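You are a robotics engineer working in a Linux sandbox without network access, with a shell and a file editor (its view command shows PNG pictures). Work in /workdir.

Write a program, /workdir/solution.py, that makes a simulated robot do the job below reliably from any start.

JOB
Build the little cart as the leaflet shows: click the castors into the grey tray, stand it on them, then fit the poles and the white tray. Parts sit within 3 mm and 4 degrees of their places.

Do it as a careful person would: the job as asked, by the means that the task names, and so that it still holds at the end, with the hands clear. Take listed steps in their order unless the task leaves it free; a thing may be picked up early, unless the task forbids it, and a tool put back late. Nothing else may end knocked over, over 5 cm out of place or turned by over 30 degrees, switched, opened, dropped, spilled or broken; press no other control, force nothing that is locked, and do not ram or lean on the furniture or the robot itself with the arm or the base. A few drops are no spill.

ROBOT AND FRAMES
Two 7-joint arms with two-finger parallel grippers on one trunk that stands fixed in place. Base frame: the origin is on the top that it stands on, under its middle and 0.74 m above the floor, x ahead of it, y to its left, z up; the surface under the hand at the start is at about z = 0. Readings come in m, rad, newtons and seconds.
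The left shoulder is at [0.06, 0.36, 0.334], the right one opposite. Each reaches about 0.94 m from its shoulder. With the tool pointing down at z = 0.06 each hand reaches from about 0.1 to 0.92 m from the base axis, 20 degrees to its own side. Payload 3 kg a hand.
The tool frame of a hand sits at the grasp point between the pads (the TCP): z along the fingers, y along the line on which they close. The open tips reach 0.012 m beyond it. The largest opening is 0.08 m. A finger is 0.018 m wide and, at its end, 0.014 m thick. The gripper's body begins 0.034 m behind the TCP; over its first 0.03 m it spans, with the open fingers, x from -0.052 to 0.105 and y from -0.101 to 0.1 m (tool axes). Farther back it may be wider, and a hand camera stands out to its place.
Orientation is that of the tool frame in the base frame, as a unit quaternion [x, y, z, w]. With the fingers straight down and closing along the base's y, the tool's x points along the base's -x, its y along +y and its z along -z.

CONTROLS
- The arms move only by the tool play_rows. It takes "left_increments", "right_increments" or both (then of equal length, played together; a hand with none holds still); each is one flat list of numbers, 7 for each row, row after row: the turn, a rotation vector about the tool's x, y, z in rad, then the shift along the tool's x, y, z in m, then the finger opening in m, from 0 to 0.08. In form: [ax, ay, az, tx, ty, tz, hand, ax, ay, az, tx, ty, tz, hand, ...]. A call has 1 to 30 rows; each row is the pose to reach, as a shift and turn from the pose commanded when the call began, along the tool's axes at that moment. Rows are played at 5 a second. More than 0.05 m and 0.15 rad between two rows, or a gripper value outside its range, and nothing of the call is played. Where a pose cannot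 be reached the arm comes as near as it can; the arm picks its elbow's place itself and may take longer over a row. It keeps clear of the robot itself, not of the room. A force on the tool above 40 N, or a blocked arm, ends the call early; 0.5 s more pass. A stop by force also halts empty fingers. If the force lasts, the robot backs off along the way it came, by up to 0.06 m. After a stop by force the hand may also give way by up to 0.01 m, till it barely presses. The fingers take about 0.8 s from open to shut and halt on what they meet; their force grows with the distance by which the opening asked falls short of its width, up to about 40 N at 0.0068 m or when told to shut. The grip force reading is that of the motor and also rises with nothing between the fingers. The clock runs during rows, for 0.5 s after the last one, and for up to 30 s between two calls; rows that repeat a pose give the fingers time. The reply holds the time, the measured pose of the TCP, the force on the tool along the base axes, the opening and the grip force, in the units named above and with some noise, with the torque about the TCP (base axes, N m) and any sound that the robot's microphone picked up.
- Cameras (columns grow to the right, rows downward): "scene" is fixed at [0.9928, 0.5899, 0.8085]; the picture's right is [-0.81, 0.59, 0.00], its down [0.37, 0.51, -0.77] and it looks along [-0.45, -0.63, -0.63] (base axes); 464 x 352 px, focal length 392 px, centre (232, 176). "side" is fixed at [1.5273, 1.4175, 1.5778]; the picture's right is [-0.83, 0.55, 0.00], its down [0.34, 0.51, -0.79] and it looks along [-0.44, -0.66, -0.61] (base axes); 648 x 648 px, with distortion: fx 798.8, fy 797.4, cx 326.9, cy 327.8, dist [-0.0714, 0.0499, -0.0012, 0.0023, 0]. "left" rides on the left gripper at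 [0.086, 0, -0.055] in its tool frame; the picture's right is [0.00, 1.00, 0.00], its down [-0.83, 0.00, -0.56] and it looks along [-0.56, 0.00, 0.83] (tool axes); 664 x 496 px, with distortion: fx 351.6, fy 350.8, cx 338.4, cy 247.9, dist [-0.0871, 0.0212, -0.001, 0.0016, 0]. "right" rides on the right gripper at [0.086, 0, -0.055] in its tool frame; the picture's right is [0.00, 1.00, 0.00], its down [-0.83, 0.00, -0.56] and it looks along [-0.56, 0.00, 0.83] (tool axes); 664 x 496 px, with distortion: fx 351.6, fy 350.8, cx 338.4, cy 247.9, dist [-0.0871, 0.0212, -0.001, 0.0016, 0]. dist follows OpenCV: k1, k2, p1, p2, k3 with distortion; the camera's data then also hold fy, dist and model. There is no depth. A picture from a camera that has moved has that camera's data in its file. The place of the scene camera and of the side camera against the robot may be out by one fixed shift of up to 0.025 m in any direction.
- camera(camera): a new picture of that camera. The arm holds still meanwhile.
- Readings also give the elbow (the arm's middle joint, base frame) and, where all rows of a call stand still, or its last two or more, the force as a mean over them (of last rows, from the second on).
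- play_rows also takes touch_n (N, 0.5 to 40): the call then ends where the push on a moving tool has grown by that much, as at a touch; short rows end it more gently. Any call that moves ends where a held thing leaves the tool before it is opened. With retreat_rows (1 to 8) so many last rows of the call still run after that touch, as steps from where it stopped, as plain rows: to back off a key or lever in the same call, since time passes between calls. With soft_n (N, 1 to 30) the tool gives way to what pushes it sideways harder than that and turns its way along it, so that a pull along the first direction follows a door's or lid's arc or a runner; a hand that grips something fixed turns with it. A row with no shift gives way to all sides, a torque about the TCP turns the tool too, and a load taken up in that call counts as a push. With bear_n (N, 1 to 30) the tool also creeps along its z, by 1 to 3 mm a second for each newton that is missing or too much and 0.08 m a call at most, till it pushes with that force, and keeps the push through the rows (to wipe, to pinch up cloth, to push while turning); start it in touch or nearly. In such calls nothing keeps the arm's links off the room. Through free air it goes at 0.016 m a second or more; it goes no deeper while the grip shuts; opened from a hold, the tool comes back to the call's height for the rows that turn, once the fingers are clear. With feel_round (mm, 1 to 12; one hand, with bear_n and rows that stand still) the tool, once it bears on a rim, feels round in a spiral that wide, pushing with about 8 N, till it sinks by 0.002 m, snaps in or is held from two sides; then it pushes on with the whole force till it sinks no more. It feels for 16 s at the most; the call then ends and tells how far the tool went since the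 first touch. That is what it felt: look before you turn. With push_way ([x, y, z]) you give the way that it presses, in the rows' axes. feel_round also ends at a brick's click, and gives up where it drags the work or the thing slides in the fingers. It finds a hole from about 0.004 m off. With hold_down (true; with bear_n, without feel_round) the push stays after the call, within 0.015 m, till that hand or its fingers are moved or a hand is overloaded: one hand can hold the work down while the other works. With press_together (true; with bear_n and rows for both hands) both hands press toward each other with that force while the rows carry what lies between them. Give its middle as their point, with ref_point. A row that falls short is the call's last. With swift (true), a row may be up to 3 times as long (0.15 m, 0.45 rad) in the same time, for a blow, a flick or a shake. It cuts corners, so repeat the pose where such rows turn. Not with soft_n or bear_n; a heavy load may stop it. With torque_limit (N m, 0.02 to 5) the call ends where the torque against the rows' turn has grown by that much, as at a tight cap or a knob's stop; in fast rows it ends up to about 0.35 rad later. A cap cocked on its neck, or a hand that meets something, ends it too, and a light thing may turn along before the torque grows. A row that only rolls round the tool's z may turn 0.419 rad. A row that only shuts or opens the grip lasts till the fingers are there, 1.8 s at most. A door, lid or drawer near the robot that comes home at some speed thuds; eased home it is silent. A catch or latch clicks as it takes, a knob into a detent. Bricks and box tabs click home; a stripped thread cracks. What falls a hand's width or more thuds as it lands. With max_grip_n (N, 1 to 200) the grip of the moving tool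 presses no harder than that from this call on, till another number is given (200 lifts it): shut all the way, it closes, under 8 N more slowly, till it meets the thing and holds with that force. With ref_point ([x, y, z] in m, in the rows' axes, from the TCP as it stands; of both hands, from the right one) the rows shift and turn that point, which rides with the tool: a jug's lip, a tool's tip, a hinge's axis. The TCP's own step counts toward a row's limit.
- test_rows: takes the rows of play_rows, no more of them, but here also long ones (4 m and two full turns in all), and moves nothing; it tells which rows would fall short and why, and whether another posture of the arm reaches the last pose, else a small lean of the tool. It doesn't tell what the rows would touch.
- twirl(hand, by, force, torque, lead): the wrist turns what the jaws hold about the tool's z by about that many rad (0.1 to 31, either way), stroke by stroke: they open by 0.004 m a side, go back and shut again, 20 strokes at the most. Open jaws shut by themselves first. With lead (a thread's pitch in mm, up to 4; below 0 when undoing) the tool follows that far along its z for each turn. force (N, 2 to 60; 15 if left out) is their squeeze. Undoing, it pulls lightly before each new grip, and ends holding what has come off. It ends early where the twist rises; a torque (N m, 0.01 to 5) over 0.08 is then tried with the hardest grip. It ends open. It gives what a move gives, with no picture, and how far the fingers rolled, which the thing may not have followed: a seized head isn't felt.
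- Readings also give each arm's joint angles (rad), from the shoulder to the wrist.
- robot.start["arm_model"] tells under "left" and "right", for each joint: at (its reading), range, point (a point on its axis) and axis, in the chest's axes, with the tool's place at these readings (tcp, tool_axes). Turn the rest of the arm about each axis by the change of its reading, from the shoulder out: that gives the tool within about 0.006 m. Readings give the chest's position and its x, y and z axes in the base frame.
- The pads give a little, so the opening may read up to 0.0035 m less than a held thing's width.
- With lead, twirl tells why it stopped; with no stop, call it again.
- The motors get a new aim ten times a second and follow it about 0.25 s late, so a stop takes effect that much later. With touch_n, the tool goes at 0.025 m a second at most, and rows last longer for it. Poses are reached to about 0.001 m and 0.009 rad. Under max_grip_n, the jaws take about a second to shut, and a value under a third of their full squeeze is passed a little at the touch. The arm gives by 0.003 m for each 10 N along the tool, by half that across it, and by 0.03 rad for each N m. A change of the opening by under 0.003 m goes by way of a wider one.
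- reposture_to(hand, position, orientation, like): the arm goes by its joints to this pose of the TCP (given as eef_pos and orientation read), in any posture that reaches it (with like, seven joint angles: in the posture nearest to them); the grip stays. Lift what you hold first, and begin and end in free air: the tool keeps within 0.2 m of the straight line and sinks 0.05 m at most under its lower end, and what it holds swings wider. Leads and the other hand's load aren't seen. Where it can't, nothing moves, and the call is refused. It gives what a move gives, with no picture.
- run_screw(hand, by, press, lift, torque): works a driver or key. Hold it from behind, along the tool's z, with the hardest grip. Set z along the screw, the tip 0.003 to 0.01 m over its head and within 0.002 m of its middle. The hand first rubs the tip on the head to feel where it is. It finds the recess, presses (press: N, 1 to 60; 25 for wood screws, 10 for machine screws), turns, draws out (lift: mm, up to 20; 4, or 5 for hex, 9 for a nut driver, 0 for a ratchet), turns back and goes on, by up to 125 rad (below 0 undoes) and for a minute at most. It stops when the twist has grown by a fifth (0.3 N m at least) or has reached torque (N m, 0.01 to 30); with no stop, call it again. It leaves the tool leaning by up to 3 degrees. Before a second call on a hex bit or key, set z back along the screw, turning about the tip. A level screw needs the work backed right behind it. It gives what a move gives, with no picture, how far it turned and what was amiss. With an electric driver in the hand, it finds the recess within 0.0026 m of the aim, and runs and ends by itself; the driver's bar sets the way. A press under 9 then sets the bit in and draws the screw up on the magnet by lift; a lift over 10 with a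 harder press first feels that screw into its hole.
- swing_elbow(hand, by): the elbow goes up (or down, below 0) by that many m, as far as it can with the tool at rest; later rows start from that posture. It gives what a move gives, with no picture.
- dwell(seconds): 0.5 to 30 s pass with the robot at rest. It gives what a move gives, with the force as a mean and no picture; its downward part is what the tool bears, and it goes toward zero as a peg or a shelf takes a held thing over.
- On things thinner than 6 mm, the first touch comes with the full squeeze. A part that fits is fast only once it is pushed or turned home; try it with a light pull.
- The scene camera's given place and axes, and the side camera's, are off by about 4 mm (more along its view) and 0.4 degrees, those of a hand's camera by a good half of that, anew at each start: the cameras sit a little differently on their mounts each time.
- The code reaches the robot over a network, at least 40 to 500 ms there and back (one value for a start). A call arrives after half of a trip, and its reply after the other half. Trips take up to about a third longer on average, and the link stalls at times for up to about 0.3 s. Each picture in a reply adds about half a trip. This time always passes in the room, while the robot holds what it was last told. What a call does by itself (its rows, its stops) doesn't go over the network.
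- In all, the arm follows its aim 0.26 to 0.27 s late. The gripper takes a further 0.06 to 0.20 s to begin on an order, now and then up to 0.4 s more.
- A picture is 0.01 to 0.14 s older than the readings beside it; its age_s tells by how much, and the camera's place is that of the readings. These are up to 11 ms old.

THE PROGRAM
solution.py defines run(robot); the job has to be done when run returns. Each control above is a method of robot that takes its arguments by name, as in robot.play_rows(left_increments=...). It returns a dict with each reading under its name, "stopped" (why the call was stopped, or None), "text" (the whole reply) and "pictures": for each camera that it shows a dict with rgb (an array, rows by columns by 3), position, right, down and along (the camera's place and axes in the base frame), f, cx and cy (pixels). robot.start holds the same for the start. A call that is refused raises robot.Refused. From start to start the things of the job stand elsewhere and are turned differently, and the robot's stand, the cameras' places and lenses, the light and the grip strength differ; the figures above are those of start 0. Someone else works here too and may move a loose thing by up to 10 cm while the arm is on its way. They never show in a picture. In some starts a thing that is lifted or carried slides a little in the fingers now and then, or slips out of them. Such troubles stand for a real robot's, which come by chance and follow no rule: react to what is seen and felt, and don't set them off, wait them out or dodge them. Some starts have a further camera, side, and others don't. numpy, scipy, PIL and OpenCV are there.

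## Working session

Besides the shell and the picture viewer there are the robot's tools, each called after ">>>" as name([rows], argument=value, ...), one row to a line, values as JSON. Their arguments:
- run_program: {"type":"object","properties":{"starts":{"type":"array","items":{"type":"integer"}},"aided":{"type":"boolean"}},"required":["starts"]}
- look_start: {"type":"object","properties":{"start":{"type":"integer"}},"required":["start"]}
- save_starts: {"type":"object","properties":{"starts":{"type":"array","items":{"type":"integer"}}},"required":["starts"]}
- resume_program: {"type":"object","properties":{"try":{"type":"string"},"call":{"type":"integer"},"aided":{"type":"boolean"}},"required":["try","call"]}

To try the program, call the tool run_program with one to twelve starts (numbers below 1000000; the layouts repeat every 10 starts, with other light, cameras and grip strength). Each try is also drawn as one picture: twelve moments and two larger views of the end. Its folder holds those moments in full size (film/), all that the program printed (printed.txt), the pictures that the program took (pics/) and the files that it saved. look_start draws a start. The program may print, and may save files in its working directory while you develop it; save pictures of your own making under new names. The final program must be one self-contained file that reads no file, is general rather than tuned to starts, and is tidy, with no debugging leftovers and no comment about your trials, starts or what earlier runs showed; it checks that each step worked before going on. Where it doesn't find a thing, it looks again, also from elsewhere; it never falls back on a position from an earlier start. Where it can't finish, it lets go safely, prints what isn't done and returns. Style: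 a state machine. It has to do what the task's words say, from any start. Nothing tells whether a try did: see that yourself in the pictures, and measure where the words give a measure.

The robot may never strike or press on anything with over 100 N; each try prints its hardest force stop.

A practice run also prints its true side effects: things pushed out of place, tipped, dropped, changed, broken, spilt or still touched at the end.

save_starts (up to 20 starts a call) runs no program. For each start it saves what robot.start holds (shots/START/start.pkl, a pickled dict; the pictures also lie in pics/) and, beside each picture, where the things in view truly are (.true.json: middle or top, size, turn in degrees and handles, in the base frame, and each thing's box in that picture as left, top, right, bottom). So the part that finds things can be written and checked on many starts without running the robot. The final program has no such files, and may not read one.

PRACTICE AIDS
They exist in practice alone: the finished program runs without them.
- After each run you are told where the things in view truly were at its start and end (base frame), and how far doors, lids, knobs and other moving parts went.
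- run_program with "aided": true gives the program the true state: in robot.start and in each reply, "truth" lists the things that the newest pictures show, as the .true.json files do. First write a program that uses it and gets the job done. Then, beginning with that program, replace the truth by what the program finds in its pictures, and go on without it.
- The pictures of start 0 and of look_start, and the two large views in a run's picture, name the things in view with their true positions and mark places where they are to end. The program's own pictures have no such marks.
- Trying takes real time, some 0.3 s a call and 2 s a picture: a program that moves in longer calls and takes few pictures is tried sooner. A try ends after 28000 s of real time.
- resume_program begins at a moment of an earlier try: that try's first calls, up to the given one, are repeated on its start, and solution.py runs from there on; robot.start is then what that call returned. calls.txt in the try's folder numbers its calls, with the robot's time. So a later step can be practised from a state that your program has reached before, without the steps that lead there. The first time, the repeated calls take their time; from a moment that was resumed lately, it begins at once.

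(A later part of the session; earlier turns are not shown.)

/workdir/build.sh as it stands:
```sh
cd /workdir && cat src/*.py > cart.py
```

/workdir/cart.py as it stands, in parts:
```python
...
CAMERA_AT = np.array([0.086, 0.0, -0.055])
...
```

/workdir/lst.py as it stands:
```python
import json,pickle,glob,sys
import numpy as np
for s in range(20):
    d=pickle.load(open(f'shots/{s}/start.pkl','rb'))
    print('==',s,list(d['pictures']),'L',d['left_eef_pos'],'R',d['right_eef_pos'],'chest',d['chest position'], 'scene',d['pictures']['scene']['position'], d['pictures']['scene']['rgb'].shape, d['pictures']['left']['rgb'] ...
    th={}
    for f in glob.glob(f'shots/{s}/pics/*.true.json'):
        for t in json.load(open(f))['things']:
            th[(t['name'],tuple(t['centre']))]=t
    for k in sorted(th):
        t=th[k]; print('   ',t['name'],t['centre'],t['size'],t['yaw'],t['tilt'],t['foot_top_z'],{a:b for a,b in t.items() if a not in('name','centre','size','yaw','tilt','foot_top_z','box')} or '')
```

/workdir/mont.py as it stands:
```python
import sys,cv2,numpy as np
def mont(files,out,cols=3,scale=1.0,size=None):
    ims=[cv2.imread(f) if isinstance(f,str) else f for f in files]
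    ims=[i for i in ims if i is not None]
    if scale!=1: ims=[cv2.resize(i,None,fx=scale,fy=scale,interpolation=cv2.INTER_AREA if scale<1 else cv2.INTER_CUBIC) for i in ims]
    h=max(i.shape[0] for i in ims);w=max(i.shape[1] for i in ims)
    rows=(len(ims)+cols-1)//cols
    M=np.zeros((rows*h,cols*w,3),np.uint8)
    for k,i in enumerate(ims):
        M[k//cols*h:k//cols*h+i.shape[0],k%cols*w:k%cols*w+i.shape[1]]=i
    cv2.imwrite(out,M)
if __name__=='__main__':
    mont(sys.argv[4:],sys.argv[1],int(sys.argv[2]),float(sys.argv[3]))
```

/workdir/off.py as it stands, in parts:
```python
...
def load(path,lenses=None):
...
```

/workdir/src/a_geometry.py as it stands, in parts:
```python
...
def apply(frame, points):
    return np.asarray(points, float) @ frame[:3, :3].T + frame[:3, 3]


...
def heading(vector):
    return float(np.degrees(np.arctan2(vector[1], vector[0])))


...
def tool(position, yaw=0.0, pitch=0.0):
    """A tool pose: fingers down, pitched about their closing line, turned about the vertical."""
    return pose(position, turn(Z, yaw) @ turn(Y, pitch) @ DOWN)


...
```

View /workdir/start0/pics/000_scene.png

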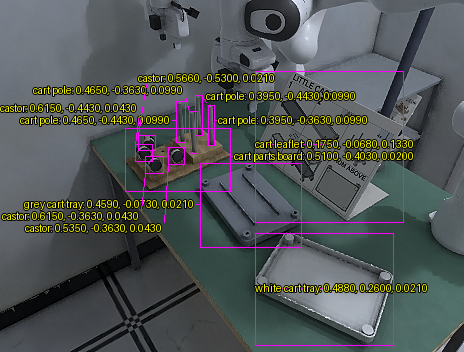

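View /workdir/start0/pics/000_side.png

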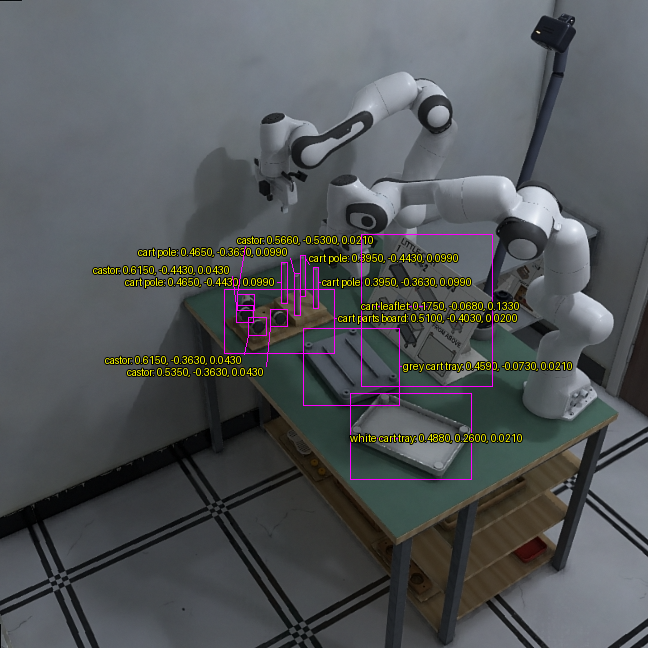

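```bash
cd /workdir; ls runs runs/007_start2; python lst.py | head -60
```

```text
runs:
002_start0
003_start0
004_start2
005_start2
006_start2
007_start2
008_start0
008_start1
008_start2
008_start3
008_start4
008_start5
008_start6
008_start7
008_start8
008_start9

runs/007_start2:
calls.txt
film
film.png
log.pkl
pics
printed.txt
solution.py
== 0 ['scene', 'right', 'left', 'side'] L [0.4767, -0.0912, 0.3553] R [0.4365, -0.5183, 0.3641] chest [-0.0001, -0.0001, 0.3339] scene [0.9928 0.5899 0.8085] (352, 464, 3) (496, 664, 3) 351.6
    cart leaflet [0.175, -0.068, 0.133] [0.42, 0.193, 0.265] 90.0 0 [0.0, 0.265] 
    cart parts board [0.51, -0.403, 0.02] [0.19, 0.31, 0.039] 90.0 0 [0.0, 0.039] 
    cart pole [0.395, -0.443, 0.099] [0.016, 0.016, 0.18] 0.0 0 [0.009, 0.189] 
    cart pole [0.395, -0.363, 0.099] [0.016, 0.016, 0.18] 0.0 0 [0.009, 0.189] 
    cart pole [0.465, -0.443, 0.099] [0.016, 0.016, 0.18] 0.0 0 [0.009, 0.189] 
    cart pole [0.465, -0.363, 0.099] [0.016, 0.016, 0.18] 0.0 0 [0.009, 0.189] 
    castor [0.535, -0.363, 0.043] [0.036, 0.041, 0.059] 90.0 0 [0.013, 0.072] 
    castor [0.566, -0.53, 0.021] [0.036, 0.041, 0.059] -118.0 93 [-0.002, 0.043] 
    castor [0.615, -0.443, 0.043] [0.036, 0.041, 0.059] 90.0 0 [0.013, 0.072] 
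    castor [0.615, -0.363, 0.043] [0.036, 0.041, 0.059] 90.0 0 [0.013, 0.072] 
    grey cart tray [0.459, -0.073, 0.021] [0.28, 0.19, 0.042] 84.0 0 [0.0, 0.042] 
    white cart tray [0.488, 0.26, 0.021] [0.28, 0.19, 0.041] 114.0 0 [0.0, 0.041] 
== 1 ['scene', 'right', 'left', 'side'] L [0.6025, -0.049, 0.2811] R [0.449, -0.5224, 0.2614] chest [-0.0, -0.0001, 0.334] scene [0.4688 0.7516 0.8134] (352, 464, 3) (496, 664, 3) 351.6
    cart parts board [0.51, -0.403, 0.02] [0.19, 0.31, 0.039] 90.0 0 [0.0, 0.039] 
    cart pole [0.395, -0.443, 0.099] [0.016, 0.016, 0.18] 0.0 0 [0.009, 0.189] 
    cart pole [0.395, -0.363, 0.099] [0.016, 0.016, 0.18] 0.0 0 [0.009, 0.189] 
    cart pole [0.465, -0.443, 0.099] [0.016, 0.016, 0.18] 0.0 0 [0.009, 0.189] 
    cart pole [0.465, -0.363, 0.099] [0.016, 0.016, 0.18] 0.0 0 [0.009, 0.189] 
    castor [0.319, -0.521, 0.021] [0.036, 0.041, 0.059] 83.0 93 [-0.002, 0.043] 
    castor [0.535, -0.443, 0.043] [0.036, 0.041, 0.059] 90.0 0 [0.013, 0.072] 
    castor [0.615, -0.443, 0.043] [0.036, 0.041, 0.059] 90.0 0 [0.013, 0.072] 
    castor [0.709, -0.186, 0.021] [0.036, 0.041, 0.059] -6.0 101 [-0.004, 0.047] 
    grey cart tray [0.5, -0.093, 0.021] [0.28, 0.19, 0.042] 90.0 0 [0.0, 0.042] 
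    white cart tray [0.497, 0.303, 0.021] [0.28, 0.19, 0.041] 136.0 0 [0.0, 0.041] 
== 2 ['scene', 'right', 'left', 'side'] L [0.613, -0.0188, 0.2823] R [0.4417, -0.4927, 0.3012] chest [-0.0001, -0.0001, 0.3341] scene [ 0.8849 -0.4891  0.9256] (352, 464, 3) (496, 664, 3) 351.6
    cart parts board [0.51, -0.403, 0.02] [0.19, 0.31, 0.039] 90.0 0 [0.0, 0.039] 
    cart pole [0.395, -0.443, 0.099] [0.016, 0.016, 0.18] 0.0 0 [0.009, 0.189] 
    cart pole [0.395, -0.363, 0.099] [0.016, 0.016, 0.18] 0.0 0 [0.009, 0.189] 
    cart pole [0.465, -0.443, 0.099] [0.016, 0.016, 0.18] 0.0 0 [0.009, 0.189] 
    cart pole [0.465, -0.363, 0.099] [0.016, 0.016, 0.18] 0.0 0 [0.009, 0.189] 
    castor [0.535, -0.443, 0.043] [0.036, 0.041, 0.059] 90.0 0 [0.013, 0.072] 
    castor [0.535, -0.363, 0.043] [0.036, 0.041, 0.059] 90.0 0 [0.013, 0.072] 
    castor [0.615, -0.443, 0.043] [0.036, 0.041, 0.059] 90.0 0 [0.013, 0.072] 
    castor [0.615, -0.363, 0.043] [0.036, 0.041, 0.059] 90.0 0 [0.013, 0.072] 
    grey cart tray [0.483, -0.058, 0.021] [0.28, 0.19, 0.042] 84.0 0 [0.0, 0.042] 
    white cart tray [0.567, 0.244, 0.021] [0.28, 0.19, 0.041] 4.0 0 [0.0, 0.041] 
== 3 ['scene', 'right', 'left', 'side'] L [0.559, -0.0718, 0.3058] R [0.4219, -0.4601, 0.3312] chest [0.0001, -0.0001, 0.334] scene [1.0402 0.5478 0.8122] (352, 464, 3) (496, 664, 3) 351.6
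    cart leaflet [0.161, -0.069, 0.133] [0.42, 0.193, 0.265] 89.0 0 [0.0, 0.265] 
    cart parts board [0.51, -0.403, 0.02] [0.19, 0.31, 0.039] 90.0 0 [0.0, 0.039] 
    cart pole [0.395, -0.443, 0.099] [0.016, 0.016, 0.18] 0.0 0 [0.009, 0.189] 
    cart pole [0.395, -0.363, 0.099] [0.016, 0.016, 0.18] 0.0 0 [0.009, 0.189] 
    cart pole [0.465, -0.443, 0.099] [0.016, 0.016, 0.18] 0.0 0 [0.009, 0.189] 
    cart pole [0.465, -0.363, 0.099] [0.016, 0.016, 0.18] 0.0 0 [0.009, 0.189] 
    castor [0.328, -0.358, 0.016] [0.036, 0.041, 0.059] -99.0 45 [-0.02, 0.051] 
    castor [0.535, -0.443, 0.043] [0.036, 0.041, 0.059] 90.0 0 [0.013, 0.072] 
    castor [0.547, -0.617, 0.021] [0.036, 0.041, 0.059] -146.0 93 [-0.002, 0.043] 
    castor [0.615, -0.443, 0.043] [0.036, 0.041, 0.059] 90.0 0 [0.013, 0.072] 
    grey cart tray [0.489, -0.087, 0.021] [0.28, 0.19, 0.042] 90.0 0 [0.0, 0.042] 
    white cart tray [0.531, 0.264, 0.021] [0.28, 0.19, 0.041] 124.0 0 [0.0, 0.041] 
== 4 ['scene', 'right', 'left', 'side'] L [0.5641, -0.0822, 0.2618] R [0.3805, -0.5806, 0.3302] chest [0.0, 0.0, 0.3338] scene [1.1809 0.6209 0.6823] (352, 464, 3) (496, 664, 3) 351.6
    cart leaflet [0.201, -0.009, 0.133] [0.42, 0.193, 0.265] 91.0 0 [0.0, 0.265] 
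    cart parts board [0.51, -0.403, 0.02] [0.19, 0.31, 0.039] 90.0 0 [0.0, 0.039] 
    cart pole [0.395, -0.443, 0.099] [0.016, 0.016, 0.18] 0.0 0 [0.009, 0.189] 
    cart pole [0.395, -0.363, 0.099] [0.016, 0.016, 0.18] 0.0 0 [0.009, 0.189] 
    cart pole [0.465, -0.443, 0.099] [0.016, 0.016, 0.18] 0.0 0 [0.009, 0.189] 
    cart pole [0.465, -0.363, 0.099] [0.016, 0.016, 0.18] 0.0 0 [0.009, 0.189] 
    castor [0.535, -0.443, 0.043] [0.036, 0.041, 0.059] 90.0 0 [0.013, 0.072] 
    castor [0.535, -0.363, 0.043] [0.036, 0.041, 0.059] 90.0 0 [0.013, 0.072] 
    castor [0.615, -0.443, 0.043] [0.036, 0.041, 0.059] 90.0 0 [0.013, 0.072] Traceback (most recent call last):
  File "/workdir/lst.py", line 11, in <module>
    t=th[k]; print('   ',t['name'],t['centre'],t['size'],t['yaw'],t['tilt'],t['foot_top_z'],{a:b for a,b in t.items() if a not in('name','centre','size','yaw','tilt','foot_top_z','box')} or '')
             ~~~~~^^^^^^^^^^^^^^^^^^^^^^^^^^^^^^^^^^^^^^^^^^^^^^^^^^^^^^^^^^^^^^^^^^^^^^^^^^^^^^^^^^^^^^^^^^^^^^^^^^^^^^^^^^^^^^^^^^^^^^^^^^^^^^^^^^^^^^^^^^^^^^^^^^^^^^^^^^^^^^^^^^^^^^^^^^^^^^^
BrokenPipeError: [Errno 32] Broken pipe
```

```bash
cd /workdir; ls v runs/002_start0/pics runs/003_start0/pics; python -c "
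import pickle
d=pickle.load(open('shots/0/start.pkl','rb'))
for k,v in d.items():
    if k not in ('pictures','text'): print(k, v)
"
```

```text
runs/002_start0/pics:
000_left.json
000_left.png
000_right.json
000_right.png
000_scene.json
000_scene.png
000_side.json
000_side.png
002_left.json
002_left.png

runs/003_start0/pics:
000_left.json
000_left.png
000_right.json
000_right.png
000_scene.json
000_scene.png
000_side.json
000_side.png
002_left.json
002_left.png
004_left.json
004_left.png
007_left.json
007_left.png
009_left.json
009_left.png
013_left.json
013_left.png
017_left.json
017_left.png
019_left.json
019_left.png
023_right.json
023_right.png
028_right.json
028_right.png
030_right.json
030_right.png

v:
a.png
b.png
c.png
rights.png
s0.png
scenes.png
stopped None
t 0.0
left_eef_pos [0.4767, -0.0912, 0.3553]
left_orientation [0.0, 1.0, 0.0, 0.0]
left_wrist_force [0.5, -0.4, -0.4]
left_torque [-0.01, 0.0, 0.01]
left_grip_width 0.0804
left_finger_force 0.1
left_joint angles [-0.054, 0.311, 0.986, 1.763, -0.274, 1.216, 1.007]
left_elbow [0.204, 0.3002, 0.6218]
right_eef_pos [0.4365, -0.5183, 0.3641]
right_orientation [0.0, 1.0, 0.0, 0.0]
right_wrist_force [-0.7, -0.9, 0.8]
right_torque [-0.02, 0.02, 0.01]
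right_grip_width 0.08
right_finger_force 0.0
right_joint angles [-0.389, -0.45, -0.009, 2.447, -0.003, 1.147, -0.394]
right_elbow [0.0011, -0.3364, 0.6526]
chest position [-0.0001, -0.0001, 0.3339]
chest axes [[1.0, -0.0002, 0.0], [0.0002, 1.0, 0.0], [0.0, 0.0, 1.0]]
arm_model {'left': {'at': [-0.05428, 0.30997, 0.98629, 1.76243, -0.27489, 1.21632, 1.00688], 'range': [[-2.86234, 2.86234], [-1.72788, 1.72788], [-2.86234, 2.86234], [0.10472, 3.03687], [-2.86234, 2.86234], [-0.57596, 3.12414], [-3.64774, 2.07694]], 'point': [[0.06, 0.36, 0.0], [0.06, 0.36, 0.0], [0.1562, 0.3652, 0.301], [0.2033, 0.2989, 0.2871], [0.4295, -0.0168, 0.2284], [0.4295, -0.0168, 0.2284], [0.4766, -0.0911, 0.1215]], 'axis': [[0.0, 0.0, -1.0], [-0.0543, 0.9985, 0.0], [-0.3046, -0.0166, -0.9523], [0.763, 0.5942, -0.2544], [-0.5016, 0.7926, 0.3467], [0.845, 0.5347, 0.0002], [-0.0004, 0.0002, 1.0]], 'slides': [False, False, False, False, False, False, False], 'tcp': [0.4767, -0.0912, 0.0215], 'tool_axes': [[-1.0, -0.0002, -0.0004], [-0.0002, 1.0, -0.0002], [0.0004, -0.0002, -1.0]]}, 'right': {'at': [-0.38851, -0.45117, -0.00838, 2.4466, -0.00401, 1.14616, -0.3941], 'range': [[-2.86234, 2.86234], [-1.72788, 1.72788], [-2.86234, 2.86234], [0.10472, 3.03687], [-2.86234, 2.86234], [-0.57596, 3.12414], [-3.64774, 2.07694]], 'point': [[0.06, -0.36, 0.0], [0.06, -0.36, 0.0], [-0.0675, -0.3078, 0.2844], [0.001, -0.3366, 0.3204], [0.3552, -0.4844, 0.2374], [0.3552, -0.4844, 0.2374], [0.4365, -0.5182, 0.1304]], 'axis': [[0.0, 0.0, 1.0], [0.3788, 0.9255, 0.0], [-0.4035, 0.1652, 0.9], [0.3857, 0.9226, 0.0036], [0.8413, -0.3501, -0.412], [0.3842, 0.9233, -0.0001], [0.0, 0.0, -1.0]], 'slides': [False, False, False, False, False, False, False], 'tcp': [0.4365, -0.5182, 0.0304], 'tool_axes': [[-1.0, 0.0002, 0.0], [0.0002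, 1.0, 0.0], [0.0, 0.0, -1.0]]}}
```

```bash
cd /workdir; python -c "
from off import *
pics,L=load('008_start4')
for p in pics[:4]: print(p.hand,p.tag)
ims=[np.clip(255*(p.rgb[...,::-1]/255)**0.7,0,255).astype(np.uint8) for p in pics[:4]]
mont(ims,'v/a.png',2)
"
```

```text
left survey
left survey
right survey
right survey
```

View /workdir/v/a.png

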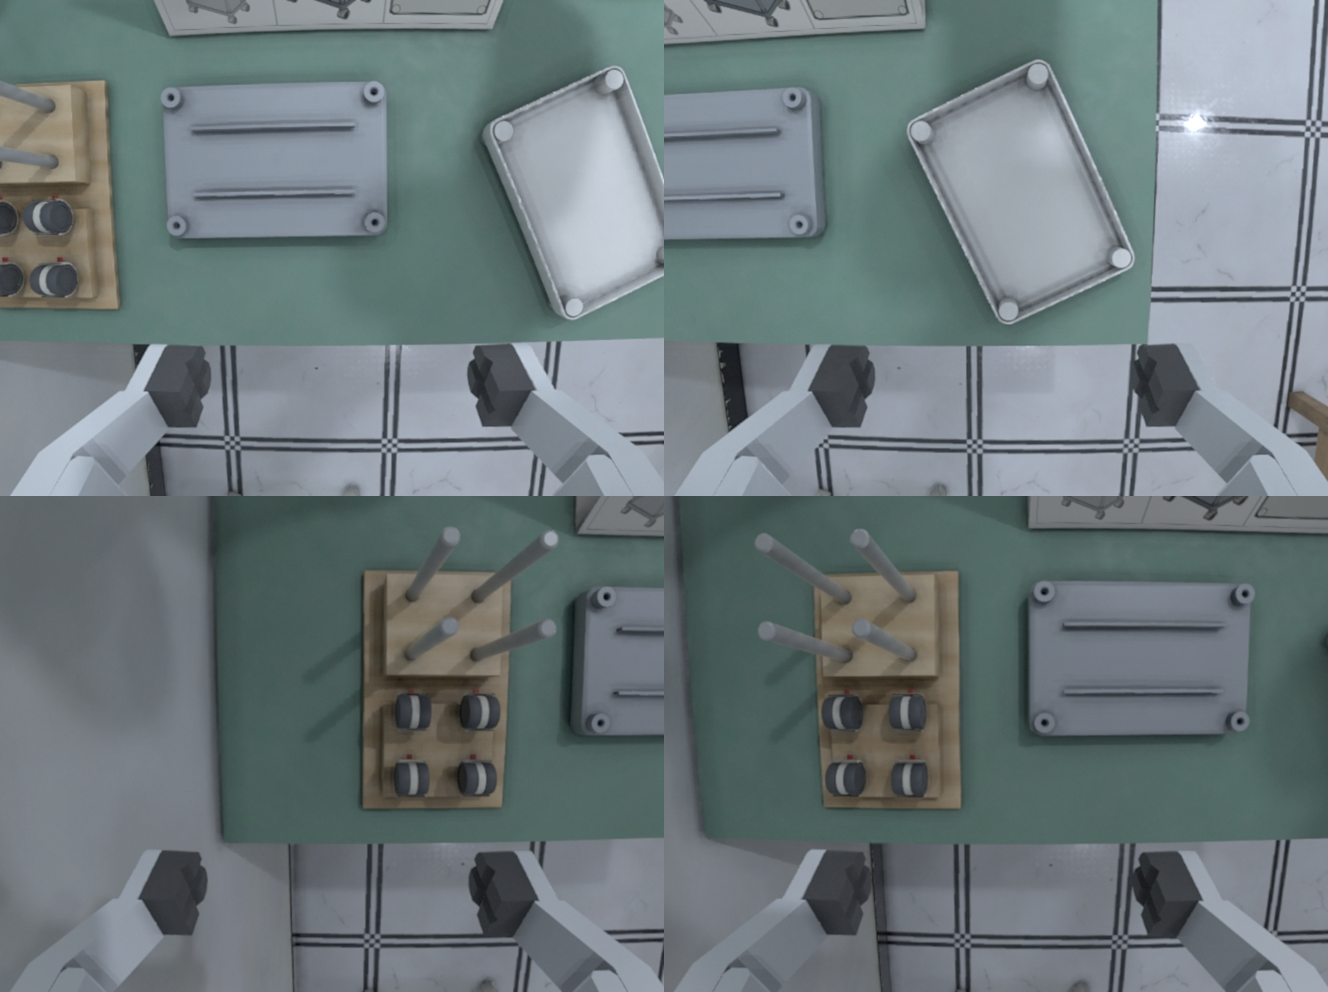

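```bash
cd /workdir; python -c "
from off import *
np.set_printoptions(precision=2,suppress=True,linewidth=170)
for s in (1,3):
  pics,L=load(f'008_start{s}')
  for p in pics:
    d=p.given[:3,3]-apply(p.tool,CAMERA_AT)
    print(p.hand[0],p.tag[:3],np.round(p.tool[:3,3],2),round(heading(-p.tool[:3,0])),'q',np.array(p.rd[p.hand+'_joint angles']),'el',np.array(p.rd[p.hand+'_elbow']),'base',d*1000,'tool',p.tool[:3,:3].T@d*1000)
"; cat runs/007_start2/solution.py; cut -c1-260 runs/007_start2/printed.txt | sed 's/ e \[[^]]*\] \[[^]]*\]//' | head -40
```

```text
l sur [ 0.58 -0.    0.38] 0 q [0.45 0.58 0.11 1.09 0.2  1.89 0.57] el [0.28 0.24 0.55] base [ 1.07  0.06 -0.83] tool [-1.34  0.07  0.23]
l sur [0.58 0.3  0.38] 0 q [ 0.14  0.23 -0.06  1.61  0.05  1.8   0.09] el [0.21 0.35 0.62] base [ 0.69  0.15 -0.85] tool [-1.01  0.15  0.43]
r sur [ 0.58 -0.53  0.38] 0 q [-0.34  0.29  0.08  1.52 -0.14  1.81 -0.25] el [ 0.22 -0.41  0.62] base [0.09 0.17 0.45] tool [ 0.14  0.17 -0.44]
r sur [ 0.58 -0.25  0.38] 0 q [-0.05  0.24  0.26  1.59  0.04  1.79  0.22] el [ 0.22 -0.35  0.62] base [0.59 0.07 0.25] tool [-0.4   0.07 -0.5 ]
r cas [ 0.74 -0.19  0.24] 0 q [ 0.1   0.89  0.23  0.93 -0.08  1.68  0.29] el [ 0.35 -0.31  0.47] base [ 0.25 -0.45  0.36] tool [-0.11 -0.45 -0.43]
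r cas [ 0.76 -0.16  0.24] 0 q [ 0.19  1.13  0.21  0.49 -0.09  1.86  0.3 ] el [ 0.37 -0.28  0.4 ] base [ 0.41 -0.15  0.49] tool [-0.22 -0.15 -0.6 ]
r cas [ 0.3  -0.6   0.24] 0 q [-0.48 -0.34 -0.19  2.65 -0.3   1.13 -0.48] el [ 0.03 -0.36  0.66] base [ 0.61 -0.15  0.59] tool [-0.38 -0.15 -0.76]
r cas [ 0.37 -0.5   0.24] 0 q [-0.33 -0.32 -0.04  2.63 -0.14  1.16 -0.28] el [ 0.04 -0.36  0.66] base [0.71 0.15 0.39] tool [-0.54  0.15 -0.61]
r cal [ 0.51 -0.17  0.26] 0 q [0.04 0.15 0.33 2.04 0.1  1.36 0.32] el [ 0.18 -0.33  0.64] base [0.63 0.39 0.19] tool [-0.5   0.39 -0.43]
r cal [ 0.43 -0.17  0.24] 0 q [ 0.05 -0.28  0.43  2.62  0.17  0.78  0.35] el [ 0.04 -0.33  0.66] base [0.81 0.21 0.17] tool [-0.81  0.21 -0.17]
r cal [ 0.45 -0.17  0.29] 90 q [ 0.19 -0.23  0.33  2.4  -0.17  1.1  -0.97] el [ 0.06 -0.33  0.66] base [0.41 0.29 0.48] tool [-0.16 -0.41 -0.53]
r cal [ 0.47 -0.15  0.24] 170 q [ 0.35 -0.13  0.12  2.49  0.02  0.78 -2.51] el [ 0.09 -0.34  0.66] base [0.13 0.08 0.59] tool [ 0.12 -0.1  -0.59]
r cal [ 0.4  -0.16  0.27] 170 q [ 0.28 -0.52  0.33  2.86 -0.3   0.48 -2.12] el [-0.03 -0.36  0.64] base [0.24 0.02 0.28] tool [ 0.33 -0.06 -0.15]
l cal [0.55 0.3  0.3 ] 0 q [ 0.15  0.15 -0.05  1.93  0.05  1.5   0.08] el [0.19 0.35 0.64] base [ 0.86  0.21 -0.95] tool [-1.18  0.21  0.5 ]
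l cal [0.47 0.3  0.27] 0 q [ 0.16 -0.31 -0.02  2.58 -0.01  0.86  0.14] el [0.05 0.37 0.66] base [ 1.21 -0.28 -0.93] tool [-1.21 -0.28  0.93]
l cal [0.5  0.3  0.31] -90 q [ 0.3  -0.26 -0.08  2.42 -0.32  1.06 -1.18] el [0.06 0.37 0.66] base [ 0.63 -0.08 -0.82] tool [-0.3   0.64  0.77]
l cal [0.52 0.26 0.27] -150 q [ 0.45 -0.14 -0.24  2.41 -0.04  0.86 -2.38] el [0.1  0.36 0.66] base [ 0.33  0.08 -0.68] tool [0.33 0.09 0.68]
l sur [ 0.58 -0.    0.38] 0 q [0.49 0.6  0.04 1.06 0.23 1.91 0.56] el [0.27 0.24 0.55] base [-0.09  0.25 -1.05] tool [-0.42  0.25  0.96]
l sur [0.58 0.3  0.38] 0 q [ 0.2   0.23 -0.12  1.6   0.07  1.8   0.07] el [0.21 0.34 0.62] base [-0.59  0.26 -0.75] tool [0.16 0.26 0.94]
r sur [ 0.58 -0.53  0.38] 0 q [-0.28  0.29  0.02  1.52 -0.13  1.81 -0.26] el [ 0.22 -0.41  0.61] base [0.05 0.29 0.37] tool [ 0.13  0.29 -0.35]
r sur [ 0.58 -0.25  0.38] 0 q [-0.    0.25  0.2   1.58  0.05  1.79  0.2 ] el [ 0.21 -0.34  0.62] base [0.05 0.29 0.47] tool [ 0.18  0.29 -0.43]
r cas [ 0.36 -0.36  0.24] 0 q [-0.09 -0.42  0.09  2.72  0.04  1.19 -0.03] el [ 0.01 -0.35  0.66] base [-0.09  0.35  0.69] tool [ 0.32  0.35 -0.62]
r cas [ 0.42 -0.26  0.24] 0 q [ 0.01 -0.2   0.22  2.5   0.13  1.18  0.15] el [ 0.08 -0.34  0.66] base [-0.25  0.5   0.36] tool [ 0.36  0.5  -0.26]
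r cas [ 0.58 -0.56  0.24] 0 q [-0.27  0.31 -0.07  1.86 -0.1   1.31 -0.3 ] el [ 0.22 -0.41  0.61] base [0.05 0.1  0.26] tool [ 0.04  0.1  -0.27]
r cas [ 0.64 -0.46  0.24] 0 q [-0.16  0.41  0.01  1.7  -0.06  1.38 -0.13] el [ 0.26 -0.39  0.59] base [-0.25  0.3   0.36] tool [ 0.36  0.3  -0.26]
r cal [ 0.54 -0.09  0.25] 0 q [0.22 0.35 0.26 1.78 0.11 1.42 0.44] el [ 0.23 -0.3   0.6 ] base [-0.18  0.11  0.34] tool [ 0.3   0.11 -0.23]
r cal [ 0.46 -0.09  0.24] 0 q [ 0.29 -0.04  0.3   2.39  0.02  0.79  0.58] el [ 0.12 -0.32  0.65] base [0.09 0.08 0.53] tool [-0.09  0.08 -0.53]
r cal [ 0.49 -0.09  0.3 ] 90 q [ 0.31  0.01  0.32  2.13 -0.23  1.17 -0.83] el [ 0.13 -0.31  0.65] base [-0.37  0.58  0.48] tool [-0.44  0.37 -0.61]
r cal [ 0.5  -0.07  0.24] 170 q [ 0.27  0.07  0.31  2.25 -0.03  0.82 -2.37] el [ 0.15 -0.31  0.65] base [-0.81  0.26  0.63] tool [-0.84 -0.12 -0.63]
r cal [ 0.44 -0.08  0.26] 170 q [ 0.22 -0.26  0.48  2.61 -0.44  0.53 -1.9 ] el [ 0.04 -0.32  0.66] base [-0.28  0.48  0.14] tool [-0.27 -0.43 -0.28]
l cal [0.59 0.26 0.29] 0 q [ 0.24  0.26 -0.09  1.78  0.08  1.54  0.12] el [0.22 0.33 0.62] base [-0.11  0.54 -0.66] tool [-0.18  0.54  0.64]
l cal [0.51 0.27 0.27] 0 q [ 0.27 -0.19 -0.06  2.46 -0.01  0.86  0.21] el [0.08 0.36 0.66] base [-0.1   0.41 -0.7 ] tool [0.1  0.41 0.7 ]
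l cal [0.53 0.27 0.31] -90 q [ 0.35 -0.12 -0.07  2.28 -0.29  1.09 -1.14] el [0.1  0.35 0.66] base [-0.26  0.51 -0.93] tool [ 0.25 -0.25  1.03]
l cal [0.56 0.22 0.27] -150 q [ 0.41 -0.02 -0.13  2.27 -0.    0.88 -2.34] el [0.13 0.34 0.65] base [-0.64  0.48 -0.79] tool [-0.31 -0.74  0.78]
import sys; sys.path.insert(0,'/workdir')
from dev import *
def run(robot):
    d=Dev(robot)
    d.move('left',D([0.45,0.3,0.35],0),quiet=True)
    c=np.array([0.483,-0.058,0]);yaw=84
    h='right'
    d.move(h,D([0.5,-0.3,0.3],45),quiet=True)
    p=c+Rz(yaw)@[0,-0.04,0]
    d.move(h,D(p+[0,0,0.2],yaw),g=0.03,quiet=True)
    d.move(h,D(p+[0,0,0.06],yaw),quiet=True)
    d.dwell(h,3)
    d.move(h,D(p+[0,0,0.035],yaw),touch_n=3,step=0.003)
    d.rel(h,[0,0,0.001],hold=2)
    d.move(h,g=0,hold=3)
    d.rel(h,[0,0,0.05],step=0.005)
    d.dwell(h,3)
    d.truth('grey'); d.snap('right','rib')
    d.move(h,D([0.52,0.0,0.22],90),step=0.02)
    d.move(h,P([0.52,0.0,0.22],Rx(90)@Rz(90)@DOWN),step=0.02,ang=0.08)
    d.dwell(h,3)
    d.truth('grey')
    d.move('left',D([0.48,0.25,0.3],-90))
    RL=Rx(-90)@Rz(-90)@DOWN
    d.move('left',P([0.48,0.25,0.22],RL))
    d.snap('left','inside')
    d.move('left',P([0.48,0.15,0.26],RL))
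    d.snap('left','inside')
    d.move('left',P([0.575,0.1,0.22],RL),g=0.04)
    d.snap('left','inside');d.snap('side')
    d.move('left',P([0.573,0.027,0.22],RL),step=0.005,touch_n=3)
    d.snap('left','wall')
    d.move('left',g=0,hold=3)
    d.show('right')
    d.move('right',g=0.04,hold=3)
    d.rel('right',[0,-0.08,0.0])
    d.dwell('left',3);d.truth('grey')
    d.move('right',D([0.5,-0.3,0.35],90))
    d.move('left',D([0.573,0.0,0.2],-90),step=0.02,ang=0.08)
    d.dwell('left',3);d.truth('grey')
    d.move('left',D([0.573,-0.06,0.06],-90),step=0.02)
    d.move('left',D([0.573,-0.06,0.0],-90),step=0.005,touch_n=5)
    d.truth('grey')
    d.move('left',g=0.04,hold=3)
    d.rel('left',[0,0,0.15]); d.truth('grey')
    d.move('left',view([0.48,-0.06,0.04],0.3,0,34),g=0.08); d.snap('left','top')
    d.move('left',view([0.559,0.064,0.04],0.13,0,34)); d.snap('left','top')
    d.move('left',view([0.559,0.064,0.04],0.15,0,0)); d.snap('left','top')
    # white
    c=np.array([0.567,0.244,0]);yaw=4
    p=c+Rz(yaw)@[0,0.0935,0]
    d.move('left',D(p+[0,0,0.2],yaw),g=0.04)
    d.move('left',D(p+[0,0,0.06],yaw),g=0.04);d.dwell('left',3)
    d.move('left',D(p+[0,0,0.0],yaw),step=0.005,touch_n=3)
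    d.rel('left',[0,0,0.002]); d.move('left',g=0,hold=3)
    d.rel('left',[0,0,0.05],step=0.005);d.dwell('left',3);d.truth('white');d.snap('left','wheld')
    d.rel('left',[0,-0.1,0.2],step=0.02)
    d.move('left',P([0.52,0.1,0.34],Rx(-70)@DOWN),step=0.02,ang=0.08);d.truth('white')
    d.move('right',view([0.52,0.1,0.25],0.33,90,-56),g=0.08); d.snap('right','under')
    d.move('right',view([0.60,0.1,0.20],0.2,90,-56),g=0.08); d.snap('right','under')
dwell right 13.6 None p [0.5229, -0.0643, 0.0605] F [-0.4, -0.1, -0.3] [-0.03, -0.01, -0.04] g 0.0303 0.0 q [0.27, 0.5, 0.27, 2.2, -0.3, 0.47, -0.69] 
 right 16.2 stopped in row 9 (right hand): the force on the tool changed by as much as was asked; the commanded pose now lies on the row's line, as far along as the tool got p [0.5229, -0.0625, 0.0423] F [-0.3, -0.3, 0.4] [-0.01, 
 right 18.4 None p [0.523, -0.0625, 0.0433] F [0.6, 0.4, 0.5] [0.01, -0.01, 0.01] g 0.0303 0.0 q [0.29, 0.54, 0.26, 2.19, -0.32, 0.44, -0.67] 
 right 20.5 None p [0.5229, -0.0626, 0.0433] F [-0.5, -0.6, -0.5] [-0.03, 0.02, 0.04] g 0.0037 28.0 q [0.29, 0.54, 0.26, 2.19, -0.32, 0.44, -0.67] 
 right 23.5 None p [0.5227, -0.062, 0.0932] F [-0.1, 0.3, -2.3] [0.03, -0.08, -0.01] g 0.0037 27.6 q [0.24, 0.43, 0.31, 2.21, -0.25, 0.54, -0.72] 
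dwell right 27.5 None p [0.5227, -0.0621, 0.0937] F [0.3, -0.4, -2.0] [0.01, -0.07, -0.01] g 0.0037 27.8 q [0.24, 0.43, 0.31, 2.21, -0.25, 0.55, -0.72] 
   T grey cart tray [0.483, -0.057, 0.071] [0.28, 0.19, 0.042] 84.0 0 [0.05, 0.093] 
 right 30.9 None p [0.5204, 0.0001, 0.2203] F [0.7, -0.4, -3.1] [0.02, -0.1, 0.0] g 0.0037 28.3 q [0.25, 0.26, 0.43, 2.06, -0.14, 0.85, -0.81] 
 right 35.8 None p [0.5208, 0.0001, 0.2205] F [-0.4, -0.5, -2.5] [-0.07, -0.09, -0.01] g 0.0037 27.5 q [-0.44, 0.55, 0.84, 2.26, 1.68, 1.08, -2.73] 
dwell right 39.6 None p [0.5208, 0.0001, 0.2203] F [-0.8, 0.4, -2.3] [-0.07, -0.06, -0.02] g 0.0037 27.2 q [-0.44, 0.54, 0.84, 2.26, 1.68, 1.08, -2.73] 
   T grey cart tray [0.481, 0.023, 0.221] [0.28, 0.19, 0.042] 7.0 90 [0.081, 0.361] 
 left 43.4 None p [0.4803, 0.2521, 0.2997] F [0.1, 0.9, -0.6] [-0.06, -0.02, -0.01] g 0.0796 0.1 q [0.58, -0.32, -0.32, 2.48, -0.12, 0.96, -1.23] 
 left 46.7 None p [0.4809, 0.2515, 0.2206] F [0.2, 0.3, -0.6] [-0.03, -0.02, -0.02] g 0.0796 0.0 q [0.71, 0.48, -0.98, 2.43, 1.52, 2.01, -2.77] 
 left 48.6 None p [0.4797, 0.1517, 0.261] F [0.6, 0.3, 0.1] [0.01, 0.01, 0.03] g 0.0796 0.1 q [0.96, 0.23, -0.97, 2.52, 1.66, 1.74, -2.64] 
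 left 50.6 None p [0.5758, 0.1012, 0.2182] F [-0.2, -0.1, -1.0] [0.02, 0.04, -0.01] g 0.0398 0.0 q [0.84, 0.6, -0.79, 2.18, 1.91, 1.85, -2.55] 
 left 55.4 None p [0.5727, 0.0295, 0.2197] F [0.5, -0.3, -0.4] [-0.02, 0.02, 0.03] g 0.0398 0.0 q [0.93, 0.59, -0.73, 2.15, 2.02, 1.73, -2.52] 
 left 58.0 None p [0.5732, 0.0298, 0.2198] F [2.6, 0.8, 0.1] [-0.03, 0.01, 0.02] g 0.004 28.0 q [0.93, 0.59, -0.73, 2.15, 2.02, 1.73, -2.52] 
 right 58.0 None p [0.5202, -0.0, 0.2203] F [-3.2, 0.0, -2.2] [-0.04, -0.12, 0.05] g 0.0037 28.3 q [-0.44, 0.54, 0.84, 2.26, 1.68, 1.08, -2.73] 
 right 60.1 None p [0.5202, -0.0, 0.2202] F [-0.4, 0.8, 1.2] [0.01, 0.02, 0.02] g 0.0399 0.0 q [-0.44, 0.54, 0.84, 2.26, 1.68, 1.08, -2.73] 
 right 61.5 None p [0.5208, -0.0791, 0.2193] F [0.0, 1.4, -0.5] [-0.01, -0.02, 0.01] g 0.0399 0.0 q [-0.6, 0.47, 0.8, 2.34, 1.56, 1.21, -2.7] 
dwell left 65.4 None p [0.5726, 0.0295, 0.2194] F [0.2, -0.2, -0.3] [0.04, -0.2, 0.0] g 0.004 28.0 q [0.93, 0.59, -0.73, 2.15, 2.02, 1.73, -2.53] 
   T grey cart tray [0.48, 0.022, 0.22] [0.28, 0.19, 0.042] -176.0 90 [0.079, 0.36] 
 right 69.1 None p [0.5012, -0.2998, 0.3497] F [-0.5, -0.1, -0.4] [0.0, 0.02, 0.03] g 0.0399 0.1 q [-0.84, -0.52, 0.87, 2.35, 0.42, 1.18, -1.78] 
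 left 74.0 None p [0.5736, 0.002, 0.1992] F [-0.1, -0.8, -0.1] [0.01, -0.23, -0.01] g 0.004 27.8 q [1.6, 0.78, -1.17, 1.86, 0.82, 1.07, -1.46] 
dwell left 77.8 None p [0.5735, 0.002, 0.1991] F [0.7, 0.7, -0.5] [-0.01, -0.2, 0.01] g 0.004 28.0 q [1.6, 0.78, -1.16, 1.86, 0.82, 1.07, -1.46] 
   T grey cart tray [0.481, 0.002, 0.19] [0.28, 0.19, 0.042] -90.0 179 [0.167, 0.213] 
 left 81.5 None p [0.5731, -0.0573, 0.0599] F [0.9, -0.2, -0.5] [0.0, -0.23, 0.0] g 0.004 28.3 q [1.45, 1.03, -0.91, 1.69, 0.98, 0.94, -1.43] 
 left 84.1 stopped in row 9 (left hand): the force on the tool changed by as much as was asked; the commanded pose now lies on the row's line, as far along as the tool got p [0.5728, -0.0582, 0.0284] F [0.0, 1.0, 1.8] [0.15,
   T grey cart tray [0.48, -0.059, 0.021] [0.28, 0.19, 0.042] -90.0 180 [0.0, 0.042] 
 left 87.7 None p [0.5728, -0.0582, 0.0281] F [-0.1, 0.2, 1.7] [-0.01, 0.02, 0.0] g 0.0398 0.7 q [1.42, 1.08, -0.87, 1.66, 1.02, 0.92, -1.44] 
 left 89.3 None p [0.5734, -0.0616, 0.1773] F [-0.5, -0.9, 0.0] [-0.01, 0.0, 0.04] g 0.0398 0.1 q [1.54, 0.87, -1.06, 1.7, 0.85, 1.1, -1.36] 
   T grey cart tray [0.48, -0.059, 0.021] [0.28, 0.19, 0.042] -90.0 180 [0.0, 0.042] 
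 left 93.1 None p [0.5198, -0.0621, 0.2459] F [0.0, -0.2, 0.6] [0.01, -0.01, -0.05] g 0.0797 0.0 q [1.32, 0.95, -1.11, 1.31, 0.98, 1.94, 0.25] 
 left 95.6 None p [0.6004, 0.0638, 0.0773] F [0.5, 0.2, -0.2] [-0.04, 0.01, 0.0] g 0.0797 0.0 q [1.07, 1.21, -1.02, 1.31, 1.02, 1.77, -0.03] 
 left 98.2 None p [0.562, 0.0633, 0.1095] F [-0.2, 0.0, -0.2] [0.01, 0.02, 0.01] g 0.0797 0.2 q [1.66, 1.07, -1.25, 2.0, 1.2, 1.1, -0.16] 
 left 101.2 None p [0.5593, 0.3365, 0.2007] F [0.0, 0.3, -0.1] [0.01, 0.0, 0.02] g 0.0399 0.2 q [1.52, 0.91, -1.56, 2.29, 1.04, 1.15, -0.58] 
 left 102.8 None p [0.5593, 0.3384, 0.061] F [0.6, 0.0, 0.9] [-0.02, 0.04, -0.01] g 0.0399 0.1 q [1.3, 1.01, -1.19, 2.27, 1.32, 0.95, -0.7] 
dwell left 106.6 None p [0.5592, 0.3385, 0.0611] F [0.5, -0.6, 0.2] [0.01, 0.0, 0.0] g 0.0399 0.0 q [1.3, 1.01, -1.19, 2.27, 1.32, 0.95, -0.7] 
 left 109.0 stopped in row 8 (left hand): the force on the tool changed by as much as was asked; the commanded pose now lies on the row's line, as far along as the tool got p [0.5606, 0.3382, 0.0324] F [0.0, -0.6, -0.1] [-0.
 left 110.0 None p [0.5596, 0.3372, 0.0346] F [0.4, -0.2, 0.7] [-0.01, -0.03, 0.01] g 0.0399 0.0 q [1.25, 1.04, -1.12, 2.25, 1.36, 0.91, -0.72] 
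```

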